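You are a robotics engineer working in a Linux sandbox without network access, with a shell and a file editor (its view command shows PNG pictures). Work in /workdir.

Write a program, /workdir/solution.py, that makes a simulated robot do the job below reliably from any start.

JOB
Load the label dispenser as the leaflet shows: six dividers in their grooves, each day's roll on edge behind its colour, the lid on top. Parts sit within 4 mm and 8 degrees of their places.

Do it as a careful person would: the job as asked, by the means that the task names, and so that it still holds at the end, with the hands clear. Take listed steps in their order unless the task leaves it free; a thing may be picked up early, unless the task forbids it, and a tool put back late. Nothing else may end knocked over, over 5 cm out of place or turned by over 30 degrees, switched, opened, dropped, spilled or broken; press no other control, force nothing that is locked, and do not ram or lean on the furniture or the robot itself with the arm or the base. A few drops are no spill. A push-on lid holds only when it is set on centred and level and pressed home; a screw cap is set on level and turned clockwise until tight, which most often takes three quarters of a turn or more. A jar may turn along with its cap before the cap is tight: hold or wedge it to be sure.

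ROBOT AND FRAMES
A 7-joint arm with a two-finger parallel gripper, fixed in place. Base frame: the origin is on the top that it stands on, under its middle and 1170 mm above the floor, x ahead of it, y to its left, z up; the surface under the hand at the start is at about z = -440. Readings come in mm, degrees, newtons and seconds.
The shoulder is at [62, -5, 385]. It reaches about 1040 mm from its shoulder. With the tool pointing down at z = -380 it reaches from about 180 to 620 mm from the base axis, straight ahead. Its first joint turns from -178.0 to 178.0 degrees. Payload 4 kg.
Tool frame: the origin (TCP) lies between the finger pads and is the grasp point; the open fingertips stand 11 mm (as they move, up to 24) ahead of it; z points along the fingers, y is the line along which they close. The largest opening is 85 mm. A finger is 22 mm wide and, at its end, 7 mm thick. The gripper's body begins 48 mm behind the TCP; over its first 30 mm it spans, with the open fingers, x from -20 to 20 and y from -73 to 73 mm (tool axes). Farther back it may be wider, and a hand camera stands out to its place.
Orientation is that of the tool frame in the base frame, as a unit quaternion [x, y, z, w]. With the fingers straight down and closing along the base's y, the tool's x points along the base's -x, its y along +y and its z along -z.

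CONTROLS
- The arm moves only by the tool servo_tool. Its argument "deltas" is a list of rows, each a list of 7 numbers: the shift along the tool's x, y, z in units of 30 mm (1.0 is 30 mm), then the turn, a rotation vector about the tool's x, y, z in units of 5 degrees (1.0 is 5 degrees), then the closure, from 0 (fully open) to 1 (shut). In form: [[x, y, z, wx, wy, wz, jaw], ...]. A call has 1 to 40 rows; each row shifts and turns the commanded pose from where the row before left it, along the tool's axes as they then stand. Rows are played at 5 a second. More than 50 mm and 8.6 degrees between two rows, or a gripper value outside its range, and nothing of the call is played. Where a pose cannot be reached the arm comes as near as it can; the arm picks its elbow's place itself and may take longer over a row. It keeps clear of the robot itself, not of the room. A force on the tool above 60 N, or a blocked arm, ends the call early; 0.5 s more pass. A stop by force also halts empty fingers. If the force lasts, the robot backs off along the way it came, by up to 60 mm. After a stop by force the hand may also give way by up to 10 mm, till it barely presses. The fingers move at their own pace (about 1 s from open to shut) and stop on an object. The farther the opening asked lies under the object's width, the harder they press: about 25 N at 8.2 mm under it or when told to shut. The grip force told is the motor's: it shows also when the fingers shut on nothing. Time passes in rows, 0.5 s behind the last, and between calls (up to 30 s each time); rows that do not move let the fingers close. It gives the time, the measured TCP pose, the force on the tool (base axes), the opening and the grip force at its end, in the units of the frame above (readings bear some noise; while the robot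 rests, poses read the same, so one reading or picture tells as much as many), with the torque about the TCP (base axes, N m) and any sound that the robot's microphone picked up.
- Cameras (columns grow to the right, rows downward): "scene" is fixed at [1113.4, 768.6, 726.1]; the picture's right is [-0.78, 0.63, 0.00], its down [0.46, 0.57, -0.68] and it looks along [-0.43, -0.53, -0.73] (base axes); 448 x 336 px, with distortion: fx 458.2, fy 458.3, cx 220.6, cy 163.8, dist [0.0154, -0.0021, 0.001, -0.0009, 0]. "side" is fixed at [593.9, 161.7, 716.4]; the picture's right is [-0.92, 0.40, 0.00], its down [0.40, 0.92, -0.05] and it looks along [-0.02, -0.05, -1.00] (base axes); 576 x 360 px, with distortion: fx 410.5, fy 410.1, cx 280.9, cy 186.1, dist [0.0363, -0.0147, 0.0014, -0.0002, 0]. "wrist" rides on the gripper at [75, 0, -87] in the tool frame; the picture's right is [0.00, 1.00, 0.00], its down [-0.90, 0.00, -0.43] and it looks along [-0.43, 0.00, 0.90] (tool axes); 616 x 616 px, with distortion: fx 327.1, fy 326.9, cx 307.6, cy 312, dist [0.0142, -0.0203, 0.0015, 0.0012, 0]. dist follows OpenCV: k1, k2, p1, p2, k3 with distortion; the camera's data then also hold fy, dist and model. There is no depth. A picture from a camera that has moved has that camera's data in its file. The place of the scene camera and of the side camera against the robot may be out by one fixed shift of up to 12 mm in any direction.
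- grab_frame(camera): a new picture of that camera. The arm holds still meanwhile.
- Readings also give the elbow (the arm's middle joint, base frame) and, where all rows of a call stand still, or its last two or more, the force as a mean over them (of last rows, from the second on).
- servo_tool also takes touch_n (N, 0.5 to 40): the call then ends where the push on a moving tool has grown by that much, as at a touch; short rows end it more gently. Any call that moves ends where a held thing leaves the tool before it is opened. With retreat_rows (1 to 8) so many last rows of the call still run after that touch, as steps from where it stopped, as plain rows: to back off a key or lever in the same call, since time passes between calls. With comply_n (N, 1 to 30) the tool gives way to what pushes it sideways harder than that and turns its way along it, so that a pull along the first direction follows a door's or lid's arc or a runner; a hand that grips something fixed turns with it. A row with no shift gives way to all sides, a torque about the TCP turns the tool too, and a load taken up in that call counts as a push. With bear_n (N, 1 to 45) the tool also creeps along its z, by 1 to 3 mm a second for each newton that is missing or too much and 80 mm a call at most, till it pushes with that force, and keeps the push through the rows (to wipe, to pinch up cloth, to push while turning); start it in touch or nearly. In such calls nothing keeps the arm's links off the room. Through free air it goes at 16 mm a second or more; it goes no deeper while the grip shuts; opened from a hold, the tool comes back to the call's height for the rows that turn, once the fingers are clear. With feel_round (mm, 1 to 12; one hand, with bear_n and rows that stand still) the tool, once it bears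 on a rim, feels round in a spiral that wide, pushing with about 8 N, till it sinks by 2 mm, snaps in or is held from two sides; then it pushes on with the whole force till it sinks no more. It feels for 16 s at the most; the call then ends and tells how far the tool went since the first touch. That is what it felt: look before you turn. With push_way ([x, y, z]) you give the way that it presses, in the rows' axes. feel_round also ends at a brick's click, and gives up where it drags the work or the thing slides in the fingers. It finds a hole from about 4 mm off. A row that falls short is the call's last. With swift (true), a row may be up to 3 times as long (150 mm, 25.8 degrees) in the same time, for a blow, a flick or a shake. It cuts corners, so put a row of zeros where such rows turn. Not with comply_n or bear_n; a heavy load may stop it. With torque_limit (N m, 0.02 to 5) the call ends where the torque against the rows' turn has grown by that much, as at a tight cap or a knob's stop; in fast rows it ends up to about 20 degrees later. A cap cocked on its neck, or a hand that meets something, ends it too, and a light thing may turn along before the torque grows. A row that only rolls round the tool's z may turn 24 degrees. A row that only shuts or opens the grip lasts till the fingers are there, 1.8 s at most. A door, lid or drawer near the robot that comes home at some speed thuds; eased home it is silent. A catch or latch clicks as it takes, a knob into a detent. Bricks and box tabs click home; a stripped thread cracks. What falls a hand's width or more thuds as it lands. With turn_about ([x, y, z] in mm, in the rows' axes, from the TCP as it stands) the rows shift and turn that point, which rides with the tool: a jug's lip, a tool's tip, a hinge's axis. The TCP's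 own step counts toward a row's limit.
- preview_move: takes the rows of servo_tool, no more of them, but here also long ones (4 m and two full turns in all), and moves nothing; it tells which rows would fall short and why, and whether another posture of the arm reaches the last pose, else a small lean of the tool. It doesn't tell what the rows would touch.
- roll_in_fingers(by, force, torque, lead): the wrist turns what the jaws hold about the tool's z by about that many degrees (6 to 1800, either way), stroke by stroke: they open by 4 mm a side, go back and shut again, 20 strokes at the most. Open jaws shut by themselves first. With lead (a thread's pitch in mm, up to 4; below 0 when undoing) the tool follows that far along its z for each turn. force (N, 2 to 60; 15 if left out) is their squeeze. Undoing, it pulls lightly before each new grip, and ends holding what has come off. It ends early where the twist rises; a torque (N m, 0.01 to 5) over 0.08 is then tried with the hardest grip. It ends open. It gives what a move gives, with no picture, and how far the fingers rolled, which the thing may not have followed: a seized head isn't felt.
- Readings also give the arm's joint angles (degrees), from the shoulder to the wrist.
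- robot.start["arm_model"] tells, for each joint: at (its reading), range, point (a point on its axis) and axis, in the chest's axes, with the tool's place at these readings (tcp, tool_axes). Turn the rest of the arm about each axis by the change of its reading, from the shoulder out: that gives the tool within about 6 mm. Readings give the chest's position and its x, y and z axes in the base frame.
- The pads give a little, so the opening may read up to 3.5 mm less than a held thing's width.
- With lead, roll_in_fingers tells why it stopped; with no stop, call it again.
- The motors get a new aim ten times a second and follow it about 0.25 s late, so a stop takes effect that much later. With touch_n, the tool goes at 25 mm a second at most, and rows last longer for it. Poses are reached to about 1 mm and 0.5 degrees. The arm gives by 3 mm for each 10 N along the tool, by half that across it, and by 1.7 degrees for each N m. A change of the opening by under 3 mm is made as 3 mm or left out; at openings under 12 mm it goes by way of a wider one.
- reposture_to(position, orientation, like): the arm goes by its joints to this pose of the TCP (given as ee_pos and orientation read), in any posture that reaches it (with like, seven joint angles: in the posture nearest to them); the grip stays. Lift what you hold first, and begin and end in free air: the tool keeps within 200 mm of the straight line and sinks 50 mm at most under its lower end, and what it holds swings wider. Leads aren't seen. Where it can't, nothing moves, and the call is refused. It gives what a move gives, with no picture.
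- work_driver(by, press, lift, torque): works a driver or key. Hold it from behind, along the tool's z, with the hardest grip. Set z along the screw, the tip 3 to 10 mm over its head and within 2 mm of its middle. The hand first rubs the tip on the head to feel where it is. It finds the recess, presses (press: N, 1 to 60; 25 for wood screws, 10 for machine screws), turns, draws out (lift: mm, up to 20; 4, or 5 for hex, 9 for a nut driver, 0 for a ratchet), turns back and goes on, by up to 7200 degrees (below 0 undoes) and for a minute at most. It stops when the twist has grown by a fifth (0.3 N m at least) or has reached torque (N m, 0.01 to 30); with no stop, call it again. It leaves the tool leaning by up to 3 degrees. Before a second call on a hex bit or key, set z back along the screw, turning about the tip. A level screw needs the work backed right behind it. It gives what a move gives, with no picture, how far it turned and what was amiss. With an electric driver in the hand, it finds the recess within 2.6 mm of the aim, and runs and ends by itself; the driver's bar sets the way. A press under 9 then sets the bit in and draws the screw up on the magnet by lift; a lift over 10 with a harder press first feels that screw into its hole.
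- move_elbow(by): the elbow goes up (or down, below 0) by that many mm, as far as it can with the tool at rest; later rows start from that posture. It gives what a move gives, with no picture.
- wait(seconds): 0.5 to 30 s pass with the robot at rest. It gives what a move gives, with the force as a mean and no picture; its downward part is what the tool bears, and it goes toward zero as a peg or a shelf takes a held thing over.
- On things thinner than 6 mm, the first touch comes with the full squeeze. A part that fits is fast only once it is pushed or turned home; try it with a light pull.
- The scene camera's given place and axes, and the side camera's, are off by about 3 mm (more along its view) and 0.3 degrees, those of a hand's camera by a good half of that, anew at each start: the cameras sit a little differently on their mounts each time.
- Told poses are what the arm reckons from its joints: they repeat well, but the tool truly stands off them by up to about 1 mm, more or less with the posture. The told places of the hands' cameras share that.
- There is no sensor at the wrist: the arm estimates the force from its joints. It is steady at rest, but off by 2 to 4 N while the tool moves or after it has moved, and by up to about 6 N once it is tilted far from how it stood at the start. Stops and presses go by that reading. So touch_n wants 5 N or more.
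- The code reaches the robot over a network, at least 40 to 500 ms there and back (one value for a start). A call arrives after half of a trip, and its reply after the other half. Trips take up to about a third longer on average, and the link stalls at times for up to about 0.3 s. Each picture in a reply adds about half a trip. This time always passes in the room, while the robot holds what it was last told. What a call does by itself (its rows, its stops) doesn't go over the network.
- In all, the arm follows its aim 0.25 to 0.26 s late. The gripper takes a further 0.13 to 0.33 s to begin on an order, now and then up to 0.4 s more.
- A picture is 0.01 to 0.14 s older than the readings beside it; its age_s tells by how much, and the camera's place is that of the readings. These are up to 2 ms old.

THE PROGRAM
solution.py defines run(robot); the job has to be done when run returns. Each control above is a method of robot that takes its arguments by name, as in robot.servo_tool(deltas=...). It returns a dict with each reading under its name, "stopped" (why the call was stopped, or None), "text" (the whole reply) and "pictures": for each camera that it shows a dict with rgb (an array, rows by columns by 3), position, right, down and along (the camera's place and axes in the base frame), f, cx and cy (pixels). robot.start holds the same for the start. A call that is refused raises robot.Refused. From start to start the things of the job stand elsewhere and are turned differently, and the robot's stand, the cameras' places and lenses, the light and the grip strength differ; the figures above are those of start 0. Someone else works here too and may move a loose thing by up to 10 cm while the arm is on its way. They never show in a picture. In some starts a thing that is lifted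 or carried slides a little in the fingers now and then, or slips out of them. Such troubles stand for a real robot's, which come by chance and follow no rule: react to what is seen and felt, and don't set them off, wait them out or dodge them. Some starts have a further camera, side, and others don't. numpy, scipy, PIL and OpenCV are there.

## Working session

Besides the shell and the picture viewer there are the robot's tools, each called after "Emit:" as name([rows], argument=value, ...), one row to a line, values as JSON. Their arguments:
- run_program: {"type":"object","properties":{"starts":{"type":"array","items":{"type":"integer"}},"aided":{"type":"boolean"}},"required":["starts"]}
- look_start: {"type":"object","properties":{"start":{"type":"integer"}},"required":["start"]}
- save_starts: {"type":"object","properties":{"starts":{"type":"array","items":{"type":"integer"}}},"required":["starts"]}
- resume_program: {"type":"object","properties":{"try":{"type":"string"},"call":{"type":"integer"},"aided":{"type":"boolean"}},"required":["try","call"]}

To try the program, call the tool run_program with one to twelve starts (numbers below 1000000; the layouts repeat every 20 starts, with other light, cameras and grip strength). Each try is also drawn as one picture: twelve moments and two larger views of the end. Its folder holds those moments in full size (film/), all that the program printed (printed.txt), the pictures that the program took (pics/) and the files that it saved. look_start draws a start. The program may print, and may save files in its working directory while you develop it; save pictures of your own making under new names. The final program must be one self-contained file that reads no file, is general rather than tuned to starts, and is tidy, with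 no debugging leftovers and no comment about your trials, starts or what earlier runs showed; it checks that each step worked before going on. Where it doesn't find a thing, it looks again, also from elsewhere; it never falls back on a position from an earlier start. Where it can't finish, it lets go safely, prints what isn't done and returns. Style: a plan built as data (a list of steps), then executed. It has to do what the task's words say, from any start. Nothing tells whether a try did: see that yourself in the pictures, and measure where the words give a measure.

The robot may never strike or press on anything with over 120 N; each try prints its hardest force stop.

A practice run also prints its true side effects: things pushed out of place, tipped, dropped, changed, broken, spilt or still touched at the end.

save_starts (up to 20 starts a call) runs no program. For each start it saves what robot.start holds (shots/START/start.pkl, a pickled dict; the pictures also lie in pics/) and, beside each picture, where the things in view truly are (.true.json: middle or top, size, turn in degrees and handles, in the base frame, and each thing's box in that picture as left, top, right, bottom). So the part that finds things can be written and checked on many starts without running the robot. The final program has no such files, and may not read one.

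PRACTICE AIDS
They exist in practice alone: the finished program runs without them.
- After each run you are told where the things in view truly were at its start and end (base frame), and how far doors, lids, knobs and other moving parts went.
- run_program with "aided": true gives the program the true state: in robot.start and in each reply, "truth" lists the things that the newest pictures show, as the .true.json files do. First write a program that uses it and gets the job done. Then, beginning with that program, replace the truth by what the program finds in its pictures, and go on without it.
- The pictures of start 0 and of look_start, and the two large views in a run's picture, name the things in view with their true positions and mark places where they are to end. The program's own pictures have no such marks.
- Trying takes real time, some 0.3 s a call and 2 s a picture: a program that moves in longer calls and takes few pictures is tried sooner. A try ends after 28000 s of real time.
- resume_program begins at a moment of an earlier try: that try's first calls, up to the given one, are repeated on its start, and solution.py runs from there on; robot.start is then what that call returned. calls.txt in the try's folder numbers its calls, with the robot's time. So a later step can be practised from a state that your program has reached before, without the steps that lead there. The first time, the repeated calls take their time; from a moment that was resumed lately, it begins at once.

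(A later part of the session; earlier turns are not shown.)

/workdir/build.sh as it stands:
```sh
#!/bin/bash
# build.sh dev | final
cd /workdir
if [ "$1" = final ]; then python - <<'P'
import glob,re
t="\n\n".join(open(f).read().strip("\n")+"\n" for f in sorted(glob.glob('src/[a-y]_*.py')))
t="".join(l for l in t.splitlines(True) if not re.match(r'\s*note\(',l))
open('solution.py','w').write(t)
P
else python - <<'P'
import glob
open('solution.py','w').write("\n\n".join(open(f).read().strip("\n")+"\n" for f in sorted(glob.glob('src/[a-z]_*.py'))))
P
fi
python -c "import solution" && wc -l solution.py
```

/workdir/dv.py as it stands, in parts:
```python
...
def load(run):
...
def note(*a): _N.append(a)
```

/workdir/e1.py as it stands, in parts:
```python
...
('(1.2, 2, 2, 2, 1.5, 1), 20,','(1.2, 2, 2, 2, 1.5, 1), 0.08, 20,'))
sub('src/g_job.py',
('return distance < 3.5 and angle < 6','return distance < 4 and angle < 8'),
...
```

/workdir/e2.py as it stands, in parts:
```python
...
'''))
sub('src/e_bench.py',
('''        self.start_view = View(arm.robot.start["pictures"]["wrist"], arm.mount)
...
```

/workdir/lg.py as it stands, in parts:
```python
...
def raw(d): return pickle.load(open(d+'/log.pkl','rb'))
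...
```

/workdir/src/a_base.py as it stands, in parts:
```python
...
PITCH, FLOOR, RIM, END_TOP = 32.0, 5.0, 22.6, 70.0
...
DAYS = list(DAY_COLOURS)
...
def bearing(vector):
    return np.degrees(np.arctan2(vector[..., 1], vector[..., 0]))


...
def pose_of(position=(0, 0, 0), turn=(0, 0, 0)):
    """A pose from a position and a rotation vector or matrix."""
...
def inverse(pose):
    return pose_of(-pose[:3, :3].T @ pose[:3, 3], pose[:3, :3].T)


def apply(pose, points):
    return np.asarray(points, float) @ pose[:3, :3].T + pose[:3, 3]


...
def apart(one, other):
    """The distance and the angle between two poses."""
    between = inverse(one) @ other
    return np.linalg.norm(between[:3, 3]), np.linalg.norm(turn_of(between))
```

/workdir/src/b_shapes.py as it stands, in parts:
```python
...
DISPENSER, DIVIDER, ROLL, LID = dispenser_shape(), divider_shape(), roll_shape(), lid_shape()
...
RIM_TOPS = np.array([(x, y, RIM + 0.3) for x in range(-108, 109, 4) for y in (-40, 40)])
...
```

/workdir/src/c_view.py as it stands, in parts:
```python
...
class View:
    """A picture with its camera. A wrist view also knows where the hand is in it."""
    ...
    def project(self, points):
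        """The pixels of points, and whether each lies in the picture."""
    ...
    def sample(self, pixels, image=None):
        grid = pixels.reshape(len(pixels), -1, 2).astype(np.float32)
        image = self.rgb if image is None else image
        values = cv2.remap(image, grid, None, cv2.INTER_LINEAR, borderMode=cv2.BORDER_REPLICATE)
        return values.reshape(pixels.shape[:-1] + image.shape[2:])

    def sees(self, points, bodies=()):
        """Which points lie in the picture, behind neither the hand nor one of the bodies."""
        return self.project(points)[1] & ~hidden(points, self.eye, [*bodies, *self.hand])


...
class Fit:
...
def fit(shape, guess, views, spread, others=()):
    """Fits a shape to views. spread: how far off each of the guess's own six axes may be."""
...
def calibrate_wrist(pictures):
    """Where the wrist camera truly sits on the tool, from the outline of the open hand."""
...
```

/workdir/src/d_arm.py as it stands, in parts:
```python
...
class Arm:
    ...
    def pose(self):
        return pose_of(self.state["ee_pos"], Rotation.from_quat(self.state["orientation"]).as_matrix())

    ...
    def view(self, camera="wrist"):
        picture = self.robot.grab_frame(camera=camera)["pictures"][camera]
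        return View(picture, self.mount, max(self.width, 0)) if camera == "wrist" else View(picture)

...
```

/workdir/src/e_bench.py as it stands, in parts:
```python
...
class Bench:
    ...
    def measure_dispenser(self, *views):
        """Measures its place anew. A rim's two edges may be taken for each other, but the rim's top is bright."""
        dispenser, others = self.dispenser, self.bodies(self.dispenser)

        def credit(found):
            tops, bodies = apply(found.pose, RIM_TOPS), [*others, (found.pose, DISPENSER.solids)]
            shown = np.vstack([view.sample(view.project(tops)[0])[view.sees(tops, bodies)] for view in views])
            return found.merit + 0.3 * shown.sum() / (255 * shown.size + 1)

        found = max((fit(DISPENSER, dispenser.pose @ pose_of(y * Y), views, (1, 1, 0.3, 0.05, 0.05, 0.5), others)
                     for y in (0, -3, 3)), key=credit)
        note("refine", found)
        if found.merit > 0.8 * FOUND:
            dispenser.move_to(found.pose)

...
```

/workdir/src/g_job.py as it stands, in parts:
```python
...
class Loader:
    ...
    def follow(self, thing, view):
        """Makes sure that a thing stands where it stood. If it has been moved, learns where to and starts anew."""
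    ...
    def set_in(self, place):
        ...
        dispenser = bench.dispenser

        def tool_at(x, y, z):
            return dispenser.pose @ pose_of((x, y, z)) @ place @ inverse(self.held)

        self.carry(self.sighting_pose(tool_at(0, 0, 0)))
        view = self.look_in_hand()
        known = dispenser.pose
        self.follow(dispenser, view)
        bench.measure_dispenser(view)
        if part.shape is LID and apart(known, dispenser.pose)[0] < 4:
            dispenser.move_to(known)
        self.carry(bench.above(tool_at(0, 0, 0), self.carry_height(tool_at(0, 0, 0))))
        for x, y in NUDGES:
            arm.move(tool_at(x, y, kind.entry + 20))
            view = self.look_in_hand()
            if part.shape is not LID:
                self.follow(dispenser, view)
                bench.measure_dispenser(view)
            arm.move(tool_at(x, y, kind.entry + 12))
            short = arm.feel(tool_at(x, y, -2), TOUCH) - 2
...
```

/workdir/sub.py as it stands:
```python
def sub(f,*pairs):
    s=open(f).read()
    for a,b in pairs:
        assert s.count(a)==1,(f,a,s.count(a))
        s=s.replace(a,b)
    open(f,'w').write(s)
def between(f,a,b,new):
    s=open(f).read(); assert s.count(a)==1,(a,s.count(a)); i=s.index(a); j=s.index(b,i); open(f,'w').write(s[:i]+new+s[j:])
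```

```bash
cd /workdir; for r in 036/157 035/147 036/118; do echo == $r; python lg.py $r 0 999 check,TROUBLE,located,seat,gripped | cut -c1-175 | grep -B3 -A6 TROUBLE; done; cat ck.py; python ck.py 036 | tail -30
```

```text
== 036/157
382 gripped 14.10
390 seat lid [0 0] 1.82 [2.80 1.70 -0.10]
396 check lid <0.68 n416 [565.8, 45.8, -381.4, 91.3]> [-0.2, -4.2, -1.2, -0.9, -0.1, -0.0] [0 0.66] [561.6, 45.8, -380.2, 0.0, 0.0, 91.3]
396 TROUBLE the lid does not sit in its place
429 located lid [565.6, 45.4, -381.8, -0.0, -0.2, 91.0] [[dispenser [568.5, 47.0, -442.0, 0.0, 0.0, 92.0]] [tray [540.8, -183.8, -442.0, 0.0, 0.0, 98.9]] [Thursday roll [568.5
== 035/147
208 gripped 54.70
216 seat Monday roll [0 0] 3.91 [-2.30 -1.00 -0.40]
222 check Monday roll <0.54 n227 [253.8, -95.4, 30.3, -87.2]> [-2.5, -0.5, -0.6, -0.0, 3.6, -0.4] [0.51 0.65] [254.5, -97.9, 30.9, 0.0, 0.0, -86.8]
222 TROUBLE the Monday roll does not sit in its place
261 located Monday roll [254.3, -96.1, 31.7, 3.4, 3.6, -87.3] [[dispenser [259.6, -193.9, -2.2, 0.0, 0.0, -86.9]] [tray [299.3, 47.4, -1.6, -0.0, -0.0, -92.6]] [Thursday roll 
270 gripped 54.40
281 seat Tuesday roll [0 0] 0.21 [-3.00 -1.60 0.30]
287 check Tuesday roll <0.78 n162 [256.2, -129.8, 33.3, -86.9]> [0.5, 0.2, 1.5, 0.0, 0.7, -0.0] [0.72 0.49] [255.9, -129.3, 31.8, 0.0, 0.0, -86.8]
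294 gripped 54.70
305 seat Wednesday roll [0 0] 0.35 [-1.90 -1.60 3.20]
== 036/118
39 gripped 2.70
49 seat divider [0 0] -1.23 [-0.30 0.10 1.70]
55 check divider <0.35 n317 [616.4, -10.7, -406.7, 82.5]> [0.3, 1.9, 0.4, -0.1, -3.9, -0.4] [0.33 0.49] [618.2, -11.3, -407.1, 0.0, 0.0, 83.0]
55 TROUBLE the divider does not sit in its place
118 located divider [615.2, -9.7, -402.9, -7.0, -10.2, 84.4] [[dispenser [627.7, 68.7, -443.2, 0.0, 0.0, 83.0]] [tray [533.3, -156.1, -440.7, 0.0, 0.0, 90.1]] [Thursday roll [
124 gripped 3.10
132 seat divider [0 0] -0.85 [-0.60 0.90 0.00]
138 check divider <0.44 n318 [618.3, -10.7, -406.2, 82.4]> [0.3, 2.7, 1.0, -0.9, -0.2, -0.4] [0.42 0.41] [620.9, -11.4, -407.1, 0.0, 0.0, 82.8]
147 gripped 2.70
157 seat divider [0 0] -0.85 [-0.20 1.00 1.20]
from lg import *
for d in sorted(glob.glob('runs/'+sys.argv[1]+'*')):
    L=raw(d); print(d); T=None
    for e in L:
        if e[0]!='note':
            T=e[3].get('truth') or T; continue
        a=e[2]
        if a[0] in('TILT','TROUBLE'): print('  ',e[1],*a)
        if a[0]=='located': print('  ',e[1],'located',fmt(a[2]))
        if a[0]=='check':
            s=''
            if T:
                key=[k for k in T[0] if isinstance(T[0][k],list) and len(T[0][k])==3 and k!='size'][0]
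                t=min([t for t in T if a[1].split()[-1] in t['name'].split()[-1:]] or T,key=lambda t:np.linalg.norm(np.array(t[key])-a[5][:3,3]))
                s=f"true tilt {t.get('tilt')} dz {t[key][2]-a[5][2,3]:.1f}"
            print('  ',e[1],'check',a[1],fmt(a[3]),np.round(a[4],2),s)
runs/036_start159
   68 check divider [0.2, -0.1, -0.3, -0.2, -0.0, 0.2] [0.69 0.5 ] 
   101 check divider [0.5, -1.3, -0.9, 0.2, -0.0, 0.0] [0.72 0.49] 
   126 check divider [0.1, -0.6, -0.3, 0.2, -0.1, 0.1] [0.7  0.49] 
   151 check divider [0.5, -0.5, -0.7, 0.2, -0.1, 0.1] [0.72 0.5 ] 
   206 check divider [-0.1, -0.7, -0.6, 0.4, -0.1, 0.1] [0.74 0.54] 
   231 check divider [0.3, -0.0, -0.5, -0.2, -0.0, -0.0] [0.74 0.54] 
   256 check Monday roll [-0.4, -0.7, 0.2, 0.0, 0.4, 0.5] [0.87 0.64] 
   280 check Tuesday roll [-0.8, -0.4, 0.4, -0.0, 0.3, 0.2] [0.81 0.6 ] 
   307 check Wednesday roll [0.2, -0.0, 0.6, 0.0, 0.1, -0.1] [0.86 0.6 ] 
   335 check Thursday roll [0.2, -0.0, 0.5, -0.0, 0.1, 0.2] [0.87 0.58] 
   362 check Friday roll [-2.6, -0.4, -0.2, 0.0, 3.2, -0.6] [0.85 0.69] 
   389 check Saturday roll [-0.5, 0.2, 0.7, -0.0, 0.5, -0.2] [0.87 0.64] 
   417 check Sunday roll [-1.7, -0.5, 0.6, -0.0, 1.1, -0.4] [0.84 0.65] 
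   441 check lid [0.5, -0.9, -1.9, 0.3, 0.5, -0.2] [0.81 0.  ] 
runs/036_start164
   50 check divider [0.6, -0.2, 0.2, 1.3, -0.4, -0.1] [0.68 0.49] 
   77 check divider [0.4, 0.3, -0.2, 0.0, -0.3, 0.0] [0.68 0.54] 
   104 check divider [0.3, -0.3, -0.1, 0.1, -0.2, 0.1] [0.69 0.51] 
   131 check divider [0.4, -0.1, -0.2, 0.8, -0.2, -0.0] [0.67 0.47] 
   160 check divider [0.5, -0.6, -0.6, 0.4, 0.1, -0.2] [0.74 0.56] 
   189 check divider [0.4, -0.2, -0.3, -0.1, 0.0, 0.1] [0.7  0.58] 
   213 check Monday roll [2.1, 0.3, -0.1, -0.0, -4.2, 0.2] [0.78 0.62] 
   237 check Tuesday roll [-0.1, 0.8, 2.3, 0.0, -0.7, 0.1] [0.77 0.61] 
   263 check Wednesday roll [-0.5, -0.1, 1.0, -0.0, -0.3, -0.2] [0.8  0.73] 
   288 check Thursday roll [0.9, -0.6, 0.2, -0.0, -1.5, -0.0] [0.82 0.67] 
   314 check Friday roll [-1.1, 0.5, 1.9, 0.0, -0.6, -0.4] [0.77 0.77] 
   340 check Saturday roll [0.7, 0.4, 2.3, 0.0, -0.9, -0.1] [0.81 0.79] 
   369 check Sunday roll [-0.2, -0.9, -1.0, 0.0, 0.6, 0.8] [0.82 0.62] 
   390 check lid [0.2, 0.1, -1.2, 0.1, 0.1, -0.0] [0.76 0.44] 
```

```bash
cd /workdir; python lg.py 036/157 300 400 track,refine,step,seat | grep -v tray | cut -c1-150; cat > q25.py <<'E'
from lg import *
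for d in sorted(glob.glob('runs/035*')+glob.glob('runs/036*')):
    L=raw(d); R=[(e[1],e[2][1][1]) for e in L if e[0]=='note' and e[2][0]=='refine']
    ys=np.array([(inverse(R[0][1])@p)[1,3] for n,p in R])
    from scipy.ndimage import median_filter
    dev=ys-median_filter(ys,9,mode='nearest')
    print(d[5:],len(R),'sd',dev.std().round(2),[(R[k][0],round(float(dev[k]),1)) for k in np.flatnonzero(abs(dev)>1.6)],'last',ys[-6:].round(1))
E
python q25.py
```

```text
306 track dispenser <0.60 n1184 [566.5, 44.7, -440.9, 91.1]> <0.59 n1193 [566.5, 44.6, -441.1, 91.1]>
306 refine <0.81 n196 [566.6, 44.0, -441.0, 91.0]>
309 track dispenser <0.62 n1210 [566.6, 44.4, -440.9, 91.2]> <0.63 n1212 [566.6, 44.4, -441.0, 91.2]>
309 refine <0.80 n192 [566.7, 44.1, -440.9, 91.1]>
311 seat Friday roll [0 0] 0.66 [-0.80 0.20 2.40]
315 track dispenser <0.65 n1294 [566.7, 44.9, -440.9, 91.1]> <0.65 n1296 [566.7, 45.0, -441.0, 91.1]>
315 refine <0.81 n321 [566.7, 44.7, -440.9, 91.1]>
317 track dispenser <0.75 n1459 [566.8, 44.8, -441.0, 91.1]> <0.74 n1459 [566.8, 44.9, -441.1, 91.1]>
317 refine <0.81 n329 [566.9, 44.9, -441.1, 91.1]>
317 step stand the Saturday roll in its bay
333 track dispenser <0.66 n1231 [566.5, 44.4, -440.9, 91.2]> <0.67 n1244 [565.8, 76.2, -441.2, 91.2]>
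333 refine <0.81 n195 [566.5, 43.9, -441.0, 91.0]>
336 track dispenser <0.67 n1214 [566.5, 44.6, -440.9, 91.2]> <0.67 n1225 [565.8, 76.5, -441.2, 91.2]>
336 refine <0.83 n190 [566.5, 44.0, -441.0, 91.1]>
338 seat Saturday roll [0 0] -0.34 [-0.60 0.10 4.30]
342 track dispenser <0.69 n1092 [566.2, 44.8, -441.0, 91.1]> <0.69 n1090 [566.2, 44.8, -441.1, 91.1]>
342 refine <0.83 n262 [566.2, 44.8, -441.1, 91.1]>
344 track dispenser <0.71 n1620 [566.5, 44.7, -441.1, 91.1]> <0.70 n1621 [566.5, 44.7, -441.1, 91.1]>
344 refine <0.82 n363 [566.6, 44.8, -441.2, 91.1]>
344 step stand the Sunday roll in its bay
361 track dispenser <0.69 n1160 [566.4, 44.3, -441.0, 91.1]> <0.68 n1182 [566.4, 44.1, -441.0, 91.1]>
361 refine <0.83 n216 [566.4, 44.0, -441.0, 91.0]>
364 track dispenser <0.67 n1166 [566.4, 44.5, -440.8, 91.1]> <0.67 n1166 [566.4, 44.5, -440.9, 91.1]>
364 refine <0.83 n212 [566.4, 45.2, -440.9, 91.0]>
366 seat Sunday roll [0 0] 0.00 [1.80 -1.30 0.00]
370 track dispenser <0.65 n938 [566.1, 46.1, -440.9, 91.0]> <0.45 n1167 [565.6, 78.1, -441.4, 91.1]>
370 refine <0.90 n219 [566.2, 46.1, -440.9, 91.0]>
372 track dispenser <0.65 n1604 [565.8, 46.0, -440.7, 91.0]> <0.66 n1605 [565.9, 46.0, -440.7, 91.0]>
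372 refine <0.83 n316 [566.0, 45.6, -440.5, 90.9]>
372 step put the lid on
377 track lid <0.74 n186 [461.4, 61.1, -442.1, 89.9]> <0.75 n190 [461.4, 61.2, -442.0, 89.9]>
379 track lid <0.62 n161 [461.1, 60.2, -441.8, 90.0]> <0.63 n161 [461.1, 60.3, -441.7, 90.0]>
385 track dispenser <0.66 n1592 [566.2, 46.2, -440.4, 91.0]> <0.66 n1636 [566.8, 46.4, -441.5, 91.1]>
385 refine <0.68 n200 [561.6, 45.8, -440.2, 91.3]>
390 seat lid [0 0] 1.82 [2.80 1.70 -0.10]
396 step put the lid on
035_start118 36 sd 1.62 [(60, -3.2), (140, -3.2), (233, -2.9), (261, 2.0), (322, -3.2), (350, 1.9), (378, 3.4), (416, -1.6), (444, 1.7), (481, -3.0), (537, -3.5)] last [-9.2 -6.3 -6.2 -6.3 -9.7 -5.9]
035_start132 59 sd 0.28 [] last [1.5 0.3 0.9 0.6 1.6 5. ]
035_start140 56 sd 0.18 [] last [0.4 0.1 0.1 1.4 1.6 3.7]
035_start141 61 sd 0.19 [] last [0.1 0.  0.1 0.2 0.1 1.1]
035_start143 54 sd 0.21 [] last [1.6 1.9 1.9 2.5 2.3 1.4]
035_start144 68 sd 0.15 [] last [ 0.2  0.1  0.5 -0.   0.4  0.1]
035_start145 53 sd 0.21 [] last [0.7 1.2 1.1 1.4 0.9 4.8]
035_start146 53 sd 0.18 [] last [-0.8 -0.6 -0.7  0.4 -0.   1.1]
035_start147 57 sd 0.27 [] last [ 0.9  0.1 -0.   1.2  2.2  3.9]
035_start148 53 sd 0.16 [] last [0.7 1.  1.  2.5 2.1 5.8]
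035_start150 55 sd 0.23 [] last [2.  1.8 1.7 2.3 3.  3. ]
035_start151 55 sd 0.35 [(375, -2.3)] last [ 0.4  0.9 -1.2  1.4  1.7  1.4]
036_start118 68 sd 0.71 [(47, -2.9), (72, -3.0), (138, -3.5)] last [2.4 2.6 2.1 1.7 1.9 2. ]
036_start142 55 sd 0.18 [] last [-0.3 -0.4 -0.1  0.  -0.3 -0.7]
036_start149 55 sd 0.39 [(357, -2.3)] last [ 0.2 -1.2 -1.9  0.6  0.8  0.8]
036_start152 57 sd 0.31 [] last [ 0.1 -0.6 -0.6  0.6  1.7  1.1]
036_start153 54 sd 0.18 [] last [0.4 1.  0.5 4.1 4.5 6.9]
036_start154 53 sd 0.19 [] last [-0.1  0.2 -0.2  0.1 -0.  -0.2]
036_start155 54 sd 0.13 [] last [2.7 2.6 2.6 3.1 2.7 6.8]
036_start156 55 sd 0.2 [] last [0.3 1.1 1.1 1.  1.1 1.7]
036_start157 54 sd 0.68 [(385, 4.8)] last [ 0.4  0.3  0.5  0.8  5.1 -1.8]
036_start158 55 sd 0.56 [(364, -3.7)] last [ 0.1  0.6  0.2 -3.1  0.9  2.2]
036_start159 60 sd 0.3 [] last [1.3 0.6 0.1 1.9 2.9 5.5]
036_start164 53 sd 0.26 [] last [-0.2  1.1 -0.6  0.5  0.7  1.8]
```

```bash
cd /workdir; cat > rim2.py <<'E'
from dv import *
import sys
from scipy.ndimage import median_filter
cv2.setNumThreads(1)
def dec(p): return {**p,'rgb':cv2.imdecode(p['rgb'],1)}
def one(d):
    L=pickle.load(open(d+'/log.pkl','rb')); mount=calibrate_wrist([dec(L[0][4]['wrist'])])
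    rows=[]; nd=nr=0; w=85; last=None; placed=False; trouble=False
    for e in L:
        if e[0]!='note':
            w=e[3].get('gripper_width',w); last=e; continue
        a=e[2]
        if a[0]=='step':
            placed=False
            if 'divider' in a[1] and 'stand' in a[1]: nd=int(a[1].split()[2])-1
            if 'roll in' in a[1]: nd=6; nr=[k for k,dn in enumerate(DAYS) if dn in a[1]][0]
            if 'lid on' in a[1]: break
        if a[0]=='TROUBLE': trouble=True
        if a[0]=='gripped': trouble=False
        if a[0]=='track' and a[1]=='dispenser':
            s,m=[Fit(*x[1:]) for x in a[2:4]]; f=m if m.merit>s.merit+.03 and m.evidence>s.evidence else s
            D=pose_of(f.pose[:3,3],bearing(f.pose[:3,0])*Z)
        if a[0]=='refine' and not trouble:
            v=View(dec(last[4]['wrist']),mount,max(w,0))
            others=[(D@pose_of((PITCH*(k-2.5),0,35)),DIVIDER.solids) for k in range(nd)]+[(D@pose_of((PITCH*(k-3),0,32.5)),ROLL.solids) for k in range(nr)]
            r=[]
            for y in (0,-3,3):
                f=fit(DISPENSER,D@pose_of(y*Y),[v],(1,1,.3,.05,.05,.5),others)
                P=apply(f.pose,RIM_TOPS); ok=v.sees(P,[*others,(f.pose,DISPENSER.solids)])
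                b=v.sample(v.project(P[ok])[0]).mean()/255 if ok.any() else 0
                if not rows and not r: ref=inverse(D)
                r+=[(ref@f.pose)[1,3],f.merit,b]
            rows.append([e[1],nd+nr,(ref@D)[1,3],f.count]+r)
    return np.array(rows)
k=int(sys.argv[1]); out={}
for d in sorted(glob.glob('runs/035*')+glob.glob('runs/036*')+glob.glob('runs/032*118'))[k::2]: out[d]=one(d)
pickle.dump(out,open(f'v/rim{k}.pkl','wb'))
E
export OMP_NUM_THREADS=1 OPENBLAS_NUM_THREADS=1; time (timeout 500 python rim2.py 0 & timeout 500 python rim2.py 1; wait)
cat > q26.py <<'E'
import pickle,numpy as np
from scipy.ndimage import median_filter
np.set_printoptions(suppress=True,linewidth=200,precision=2)
A={**pickle.load(open('v/rim0.pkl','rb')),**pickle.load(open('v/rim1.pkl','rb'))}
for d,R in sorted(A.items()):
    Y=R[:,[4,7,10]]; M=R[:,[5,8,11]]; B=R[:,[6,9,12]]
    pick=(M+.3*B).argmax(1); y=Y[np.arange(len(R)),pick]; med=median_filter(y,9,mode='nearest')
    for k in np.flatnonzero((abs(y-med)>1.5)|(abs(Y[:,0]-med)>1.5)|(abs(y-Y[:,0])>1.5)):
        print(d[5:],R[k,[0,1,3]].astype(int),'track',(R[k,2]-med[k]).round(1),'y',Y[k]-med[k],'m',M[k],'b',B[k],'pick',pick[k])
E
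python q26.py
```

```text
032_start118 [ 47   0 615] track -0.3 y [-0.35 -0.38  3.07] m [0.65 0.65 0.62] b [0.35 0.35 0.99] pick 2
032_start118 [ 52   0 574] track -0.3 y [-0.32 -0.39  3.24] m [0.61 0.62 0.6 ] b [0.36 0.36 1.  ] pick 2
032_start118 [ 62   0 591] track -0.4 y [-0.4  -0.47  3.19] m [0.65 0.64 0.66] b [0.36 0.36 0.99] pick 2
032_start118 [ 82   0 578] track -0.3 y [-0.27 -0.36  2.99] m [0.62 0.61 0.61] b [0.37 0.38 0.99] pick 2
032_start118 [102   0 595] track 0.0 y [ 0.02 -0.02  3.3 ] m [0.61 0.61 0.58] b [0.39 0.39 1.  ] pick 2
032_start118 [108   0 748] track 0.1 y [0.13 0.07 3.22] m [0.58 0.57 0.54] b [0.41 0.42 0.99] pick 2
032_start118 [186   0 557] track 0.7 y [0.69 0.49 3.99] m [0.6  0.58 0.64] b [0.37 0.37 0.99] pick 2
032_start118 [192   0 748] track -0.1 y [-0.03 -0.07  3.31] m [0.59 0.58 0.53] b [0.39 0.39 0.99] pick 2
032_start118 [282   0 748] track -0.2 y [-0.22 -0.25  2.41] m [0.57 0.57 0.49] b [0.37 0.38 0.84] pick 2
032_start118 [347   0 748] track 0.2 y [0.18 0.15 3.66] m [0.59 0.59 0.61] b [0.37 0.37 0.99] pick 2
032_start118 [431   0 721] track -0.5 y [-0.51 -0.54  2.97] m [0.59 0.58 0.58] b [0.37 0.37 0.99] pick 2
032_start118 [433   0 620] track -3.1 y [-3.11 -3.16 -3.07] m [0.6 0.6 0.6] b [0.39 0.39 0.39] pick 0
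032_start118 [447   1 702] track -3.1 y [-3.08 -3.11  0.19] m [0.59 0.59 0.55] b [0.41 0.41 0.99] pick 2
032_start118 [458   1 660] track -3.5 y [-3.51 -3.57 -0.42] m [0.61 0.58 0.61] b [0.38 0.38 0.99] pick 2
032_start118 [472   2 662] track -3.4 y [-3.36 -3.4  -0.05] m [0.58 0.58 0.55] b [0.38 0.38 0.98] pick 2
035_start118 [ 44   0 660] track -2.9 y [-2.88 -2.92  0.  ] m [0.58 0.58 0.55] b [0.41 0.41 0.99] pick 2
035_start118 [ 47   0 571] track -2.7 y [-2.76 -2.85  0.66] m [0.64 0.64 0.63] b [0.35 0.35 0.99] pick 2
035_start118 [ 52   0 569] track -3.2 y [-3.21 -3.25  0.15] m [0.63 0.63 0.62] b [0.37 0.37 1.  ] pick 2
035_start118 [ 58   0 748] track -3.2 y [-3.22 -3.26 -0.02] m [0.57 0.57 0.56] b [0.41 0.41 0.99] pick 2
035_start118 [ 60   0 619] track -3.2 y [-3.21 -3.28 -0.27] m [0.56 0.55 0.53] b [0.36 0.36 0.98] pick 2
035_start118 [ 74   1 702] track -3.4 y [-3.4  -3.44  0.  ] m [0.6  0.6  0.59] b [0.36 0.36 0.99] pick 2
035_start118 [ 77   1 582] track -3.1 y [-3.14 -3.19  0.3 ] m [0.58 0.58 0.6 ] b [0.35 0.35 0.98] pick 2
035_start118 [ 85   1 663] track -3.3 y [-3.29 -3.37 -1.3 ] m [0.6  0.56 0.5 ] b [0.42 0.42 0.83] pick 2
035_start151 [375  12 109] track -0.8 y [-0.77 -2.26 -0.18] m [0.72 0.74 0.72] b [0.45 0.45 0.45] pick 1
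036_start118 [ 44   0 661] track -3.1 y [-3.13 -3.18  0.  ] m [0.63 0.63 0.64] b [0.39 0.39 1.  ] pick 2
036_start118 [ 47   0 576] track -2.9 y [-2.91 -2.96 -2.88] m [0.64 0.63 0.64] b [0.42 0.42 0.42] pick 2
036_start118 [ 53   0 736] track -2.7 y [-2.74 -2.78  0.33] m [0.56 0.54 0.56] b [0.42 0.42 0.99] pick 2
036_start118 [ 55   0 617] track -3.1 y [-3.05 -3.12 -0.04] m [0.57 0.54 0.55] b [0.4  0.4  0.98] pick 2
036_start118 [127   0 674] track -2.8 y [-2.84 -2.89  0.3 ] m [0.62 0.62 0.6 ] b [0.4  0.4  0.99] pick 2
036_start118 [130   0 567] track -3.0 y [-3.09 -3.12  0.27] m [0.62 0.62 0.6 ] b [0.38 0.38 1.  ] pick 2
036_start118 [138   0 621] track -3.6 y [-3.58 -3.63 -3.52] m [0.57 0.56 0.57] b [0.38 0.38 0.38] pick 2
036_start118 [152   1 700] track -3.5 y [-3.48 -3.51 -0.17] m [0.61 0.6  0.57] b [0.38 0.39 0.99] pick 2
036_start118 [155   1 584] track -3.4 y [-3.42 -3.47  0.  ] m [0.58 0.59 0.59] b [0.35 0.35 0.98] pick 2
036_start118 [163   1 659] track -3.5 y [-3.54 -3.59 -0.39] m [0.64 0.63 0.59] b [0.41 0.41 0.99] pick 2
036_start149 [ 36   0 685] track -3.7 y [-3.65 -3.69  0.  ] m [0.62 0.62 0.71] b [0.24 0.24 0.98] pick 2
036_start158 [364  12 219] track -0.4 y [-0.67 -3.71 -0.42] m [0.73 0.69 0.74] b [0.35 0.6  0.35] pick 1
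real	1m53.182s
user	3m14.040s
sys	0m7.009s
```

```bash
cd /workdir; python - <<'E'
from sub import *
between('src/e_bench.py','        def credit(found):','        note("refine"','''        def measured(aside):
            spread = (1, 0.4 if aside else 1, 0.3, 0.05, 0.05, 0.5)
            found = fit(DISPENSER, dispenser.pose @ pose_of(aside * Y), views, spread, others)
            tops, bodies = apply(found.pose, RIM_TOPS), [*others, (found.pose, DISPENSER.solids)]
            shown = np.vstack([view.sample(view.project(tops)[0])[view.sees(tops, bodies)] for view in views])
            brightness = shown.sum() / (255 * shown.size + 1)
            return found.merit + 0.3 * brightness ** 3 - 0.013 * abs(aside), found

        _, found = max(map(measured, (0, -3.2, 3.2)), key=lambda pair: pair[0])
''')
sub('src/g_job.py',('''        self.follow(dispenser, view)
        bench.measure_dispenser(view)
        if part.shape is LID and apart(known, dispenser.pose)[0] < 4:
''','''        self.follow(dispenser, view)
        if part.shape is not LID:
            bench.measure_dispenser(view)
        elif apart(known, dispenser.pose)[0] < 4:
'''))
sub('rim2.py',('for y in (0,-3,3):','for y in (0,-3.2,3.2):'),('(1,1,.3,.05,.05,.5)','(1,.4 if y else 1,.3,.05,.05,.5)'))
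sub('q26.py',('(M+.3*B).argmax(1)','(M+.3*B**3-[0,.042,.042]).argmax(1)'))
E
./build.sh dev; export OMP_NUM_THREADS=1 OPENBLAS_NUM_THREADS=1; time (timeout 500 python rim2.py 0 & timeout 500 python rim2.py 1; wait); python q26.py; python - <<'E'
import glob,pickle,numpy as np
from dv import inverse,Fit
for d in sorted(glob.glob('runs/035*')+glob.glob('runs/036*')):
    L=[e for e in pickle.load(open(d+'/log.pkl','rb')) if e[0]=='note']
    on=False; known=None
    for e in L:
        a=e[2]
        if a[0]=='step' and 'lid on' in a[1]: on=True
        if a[0]=='refine' and not on: known=a[1][1]
        if on and a[0]=='track' and a[1]=='dispenser':
            s,m=[Fit(*x[1:]) for x in a[2:4]]; f=m if m.merit>s.merit+.03 and m.evidence>s.evidence else s
            print(d[5:],(inverse(known)@f.pose)[:3,3].round(1),round(f.merit,2)); break
E
```

```text
2231 solution.py
032_start118 [ 44   0 659] track -3.1 y [-3.08 -3.36  0.  ] m [0.59 0.59 0.55] b [0.44 0.44 0.99] pick 2
032_start118 [ 47   0 615] track -3.4 y [-3.43 -3.69 -0.04] m [0.65 0.63 0.62] b [0.35 0.35 0.99] pick 2
032_start118 [ 52   0 574] track -3.4 y [-3.4  -3.79  0.11] m [0.61 0.57 0.59] b [0.36 0.38 1.  ] pick 2
032_start118 [ 57   0 558] track -3.5 y [-3.54 -4.53  0.02] m [0.62 0.43 0.59] b [0.37 0.36 0.99] pick 2
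032_start118 [ 62   0 591] track -3.5 y [-3.48 -4.73  0.08] m [0.65 0.43 0.65] b [0.36 0.35 0.99] pick 2
032_start118 [ 67   0 588] track -4.0 y [-3.96 -6.85 -0.83] m [0.59 0.35 0.59] b [0.38 0.54 0.95] pick 2
032_start118 [ 72   0 574] track -3.6 y [-3.62 -6.63  0.  ] m [0.62 0.37 0.64] b [0.35 0.55 0.98] pick 2
032_start118 [ 77   0 586] track -3.4 y [-3.41 -3.84 -0.16] m [0.61 0.54 0.55] b [0.39 0.39 1.  ] pick 2
032_start118 [ 82   0 578] track -3.6 y [-3.62 -4.8  -0.37] m [0.62 0.4  0.61] b [0.37 0.38 0.99] pick 2
032_start118 [ 87   0 587] track -3.4 y [-3.44 -5.99  0.27] m [0.63 0.35 0.66] b [0.35 0.52 0.98] pick 2
032_start118 [ 92   0 584] track -3.3 y [-3.3  -5.03  0.22] m [0.63 0.37 0.64] b [0.34 0.43 1.  ] pick 2
032_start118 [ 97   0 584] track -3.6 y [-3.56 -5.3   0.  ] m [0.61 0.37 0.62] b [0.35 0.42 0.99] pick 2
032_start118 [102   0 595] track -3.2 y [-3.19 -3.48  0.11] m [0.61 0.6  0.57] b [0.39 0.39 1.  ] pick 2
032_start118 [108   0 748] track -3.2 y [-3.15 -3.48 -0.04] m [0.58 0.51 0.54] b [0.41 0.42 0.99] pick 2
032_start118 [110   0 618] track -3.1 y [-3.11 -3.61 -0.14] m [0.57 0.5  0.52] b [0.42 0.43 0.99] pick 2
032_start118 [173   0 667] track -3.3 y [-3.32 -3.58 -0.11] m [0.65 0.65 0.61] b [0.34 0.35 1.  ] pick 2
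032_start118 [176   0 568] track -3.4 y [-3.42 -5.99 -0.1 ] m [0.61 0.31 0.58] b [0.38 0.58 0.99] pick 2
032_start118 [181   0 569] track -3.3 y [-3.26 -3.7   0.26] m [0.62 0.6  0.63] b [0.36 0.37 0.99] pick 2
032_start118 [186   0 557] track -2.5 y [-2.5  -3.41  0.8 ] m [0.6  0.58 0.63] b [0.37 0.38 0.99] pick 2
032_start118 [192   0 748] track -3.2 y [-3.22 -3.45  0.11] m [0.59 0.57 0.54] b [0.39 0.4  0.99] pick 2
032_start118 [194   0 613] track -3.2 y [-3.23 -3.55 -2.21] m [0.57 0.57 0.49] b [0.36 0.36 0.48] pick 0
032_start118 [273   0 701] track -2.9 y [-2.91 -3.15  0.37] m [0.63 0.61 0.56] b [0.4 0.4 1. ] pick 2
032_start118 [276   0 636] track -3.1 y [-3.22 -6.5   0.  ] m [0.62 0.36 0.56] b [0.36 0.56 0.98] pick 2
032_start118 [282   0 748] track -3.2 y [-3.17 -5.85 -0.17] m [0.57 0.35 0.5 ] b [0.37 0.55 0.92] pick 2
032_start118 [284   0 610] track -3.3 y [-3.26 -3.61 -1.66] m [0.6  0.59 0.44] b [0.35 0.35 0.53] pick 0
032_start118 [338   0 684] track -2.7 y [-2.79 -3.04 -0.13] m [0.62 0.61 0.46] b [0.42 0.43 0.94] pick 2
032_start118 [341   0 608] track -2.8 y [-2.77 -5.75  0.71] m [0.62 0.35 0.61] b [0.32 0.52 0.99] pick 2
032_start118 [347   0 748] track -2.7 y [-2.66 -2.87  0.8 ] m [0.59 0.6  0.62] b [0.37 0.38 0.99] pick 2
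032_start118 [349   0 623] track -3.4 y [-3.42 -3.71 -1.37] m [0.59 0.57 0.48] b [0.39 0.39 0.78] pick 0
032_start118 [417   0 678] track -3.5 y [-3.47 -3.7  -2.67] m [0.62 0.61 0.53] b [0.37 0.38 0.41] pick 0
032_start118 [420   0 567] track -3.5 y [-3.49 -4.61 -0.08] m [0.59 0.54 0.65] b [0.3  0.32 0.99] pick 2
032_start118 [425   0 575] track -3.0 y [-2.99 -4.12  0.38] m [0.62 0.55 0.66] b [0.32 0.34 0.99] pick 2
032_start118 [431   0 721] track -3.4 y [-3.46 -3.7   0.  ] m [0.59 0.58 0.58] b [0.37 0.37 0.99] pick 2
032_start118 [433   0 620] track -3.3 y [-3.32 -3.61 -1.48] m [0.6  0.59 0.5 ] b [0.39 0.39 0.76] pick 0
032_start118 [447   1 702] track -3.2 y [-3.21 -3.48  0.09] m [0.59 0.57 0.57] b [0.41 0.41 0.99] pick 2
032_start118 [458   1 660] track -3.5 y [-3.53 -3.93 -0.42] m [0.61 0.55 0.62] b [0.38 0.38 0.99] pick 2
032_start118 [472   2 662] track -3.4 y [-3.38 -3.63 -0.07] m [0.58 0.57 0.55] b [0.38 0.38 0.98] pick 2
035_start118 [ 44   0 661] track -2.9 y [-2.94 -3.21  0.  ] m [0.58 0.57 0.54] b [0.41 0.41 0.99] pick 2
035_start118 [ 47   0 571] track -2.8 y [-2.81 -3.32  0.6 ] m [0.64 0.56 0.62] b [0.35 0.36 0.99] pick 2
035_start118 [ 52   0 569] track -3.2 y [-3.21 -3.56  0.14] m [0.63 0.6  0.62] b [0.37 0.38 1.  ] pick 2
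035_start118 [ 58   0 748] track -3.2 y [-3.21 -3.46  0.  ] m [0.57 0.54 0.56] b [0.41 0.41 0.99] pick 2
035_start118 [ 60   0 619] track -3.2 y [-3.2  -3.61 -0.2 ] m [0.56 0.48 0.53] b [0.36 0.36 0.98] pick 2
035_start118 [ 74   1 702] track -3.4 y [-3.39 -3.69 -0.  ] m [0.6  0.59 0.59] b [0.36 0.36 0.99] pick 2
035_start118 [ 77   1 582] track -3.1 y [-3.13 -4.74  0.3 ] m [0.58 0.36 0.6 ] b [0.35 0.44 0.98] pick 2
035_start118 [ 85   1 659] track -3.2 y [-3.24 -3.73 -0.24] m [0.6  0.54 0.58] b [0.42 0.42 0.99] pick 2
036_start118 [ 44   0 661] track -3.2 y [-3.21 -3.49  0.  ] m [0.63 0.64 0.64] b [0.39 0.39 1.  ] pick 2
036_start118 [ 47   0 571] track -3.0 y [-2.99 -3.24  0.31] m [0.64 0.61 0.58] b [0.42 0.41 1.  ] pick 2
036_start118 [ 53   0 736] track -3.1 y [-3.07 -3.48  0.  ] m [0.56 0.49 0.56] b [0.42 0.43 0.99] pick 2
036_start118 [ 55   0 618] track -3.5 y [-3.39 -3.92 -0.35] m [0.57 0.5  0.56] b [0.4  0.4  0.98] pick 2
036_start118 [127   0 674] track -2.8 y [-2.88 -3.16  0.29] m [0.62 0.61 0.6 ] b [0.4  0.4  0.99] pick 2
036_start118 [130   0 567] track -3.1 y [-3.11 -3.91  0.25] m [0.62 0.45 0.6 ] b [0.38 0.38 1.  ] pick 2
036_start118 [138   0 621] track -3.6 y [-3.57 -3.96 -0.64] m [0.57 0.47 0.5 ] b [0.38 0.38 0.98] pick 2
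036_start118 [152   1 700] track -3.5 y [-3.47 -3.73 -0.16] m [0.61 0.59 0.58] b [0.38 0.39 0.99] pick 2
036_start118 [155   1 584] track -3.4 y [-3.41 -4.83  0.  ] m [0.58 0.39 0.59] b [0.35 0.39 0.98] pick 2
036_start118 [163   1 659] track -3.5 y [-3.53 -3.8  -0.37] m [0.64 0.6  0.6 ] b [0.41 0.41 0.99] pick 2
036_start149 [ 36   0 685] track -3.6 y [-3.62 -6.81  0.  ] m [0.62 0.37 0.71] b [0.24 0.35 0.98] pick 2
035_start132 [-0.6  0.5 -0.3] 0.74
035_start140 [-0.1 -0.5 -0.2] 0.84
035_start141 [ 0.4  0.4 -0.2] 0.75
035_start143 [ 0.2 -0.5 -0.4] 0.79
035_start144 [-0.3  0.2 -0. ] 0.84
035_start145 [0.4 0.7 0.3] 0.82
035_start146 [-0.8  0.8  0.6] 0.71
035_start147 [ 0.2  1.5 -0.1] 0.68
035_start148 [0.8 0.1 0. ] 0.84
035_start150 [-0.5  0.8 -0.3] 0.64
035_start151 [-0.5  0.3  0. ] 0.82
036_start118 [-0.3  0.4  0.5] 0.67
036_start142 [0.2 0.7 0. ] 0.81
036_start149 [-0.  -0.   0.1] 0.76
036_start152 [ 1.3  0.1 -0.4] 0.82
036_start153 [ 0.3 -0.  -0.5] 0.89
036_start154 [1.4 0.  0. ] 0.83
036_start155 [0.9 0.7 0.4] 0.65
036_start156 [-0.5  0.5 -0.3] 0.82
036_start157 [ 0.6 -0.3  0.1] 0.65
036_start158 [ 1.   0.3 -0.2] 0.7
036_start159 [ 0.1 -0.1 -0.1] 0.82
036_start164 [ 0.1  0.8 -0.4] 0.81
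real	1m55.638s
user	3m18.837s
sys	0m7.410s
```

```bash
cd /workdir && cat build.sh && ls src old && ./build.sh final && wc solution.py && grep -n "note(" solution.py | head; python -m pyflakes solution.py 2>&1 | head
```

```text
#!/bin/bash
# build.sh dev | final
cd /workdir
if [ "$1" = final ]; then python - <<'P'
import glob,re
t="\n\n".join(open(f).read().strip("\n")+"\n" for f in sorted(glob.glob('src/[a-y]_*.py')))
t="".join(l for l in t.splitlines(True) if not re.match(r'\s*note\(',l))
open('solution.py','w').write(t)
P
else python - <<'P'
import glob
open('solution.py','w').write("\n\n".join(open(f).read().strip("\n")+"\n" for f in sorted(glob.glob('src/[a-z]_*.py'))))
P
fi
python -c "import solution" && wc -l solution.py
old:
final_1.py
src1
src2
src3
src4
src5
src6
src7
src8
src9
src_final_1

src:
a_base.py
b_shapes.py
c_view.py
c_z_held.py
c_zz_find.py
c_zzz_fallen.py
d_arm.py
e_bench.py
f_grips.py
g_job.py
z_dev.py
2084 solution.py
  2084  12634 104069 solution.py
python3.13: No module named pyflakes
```

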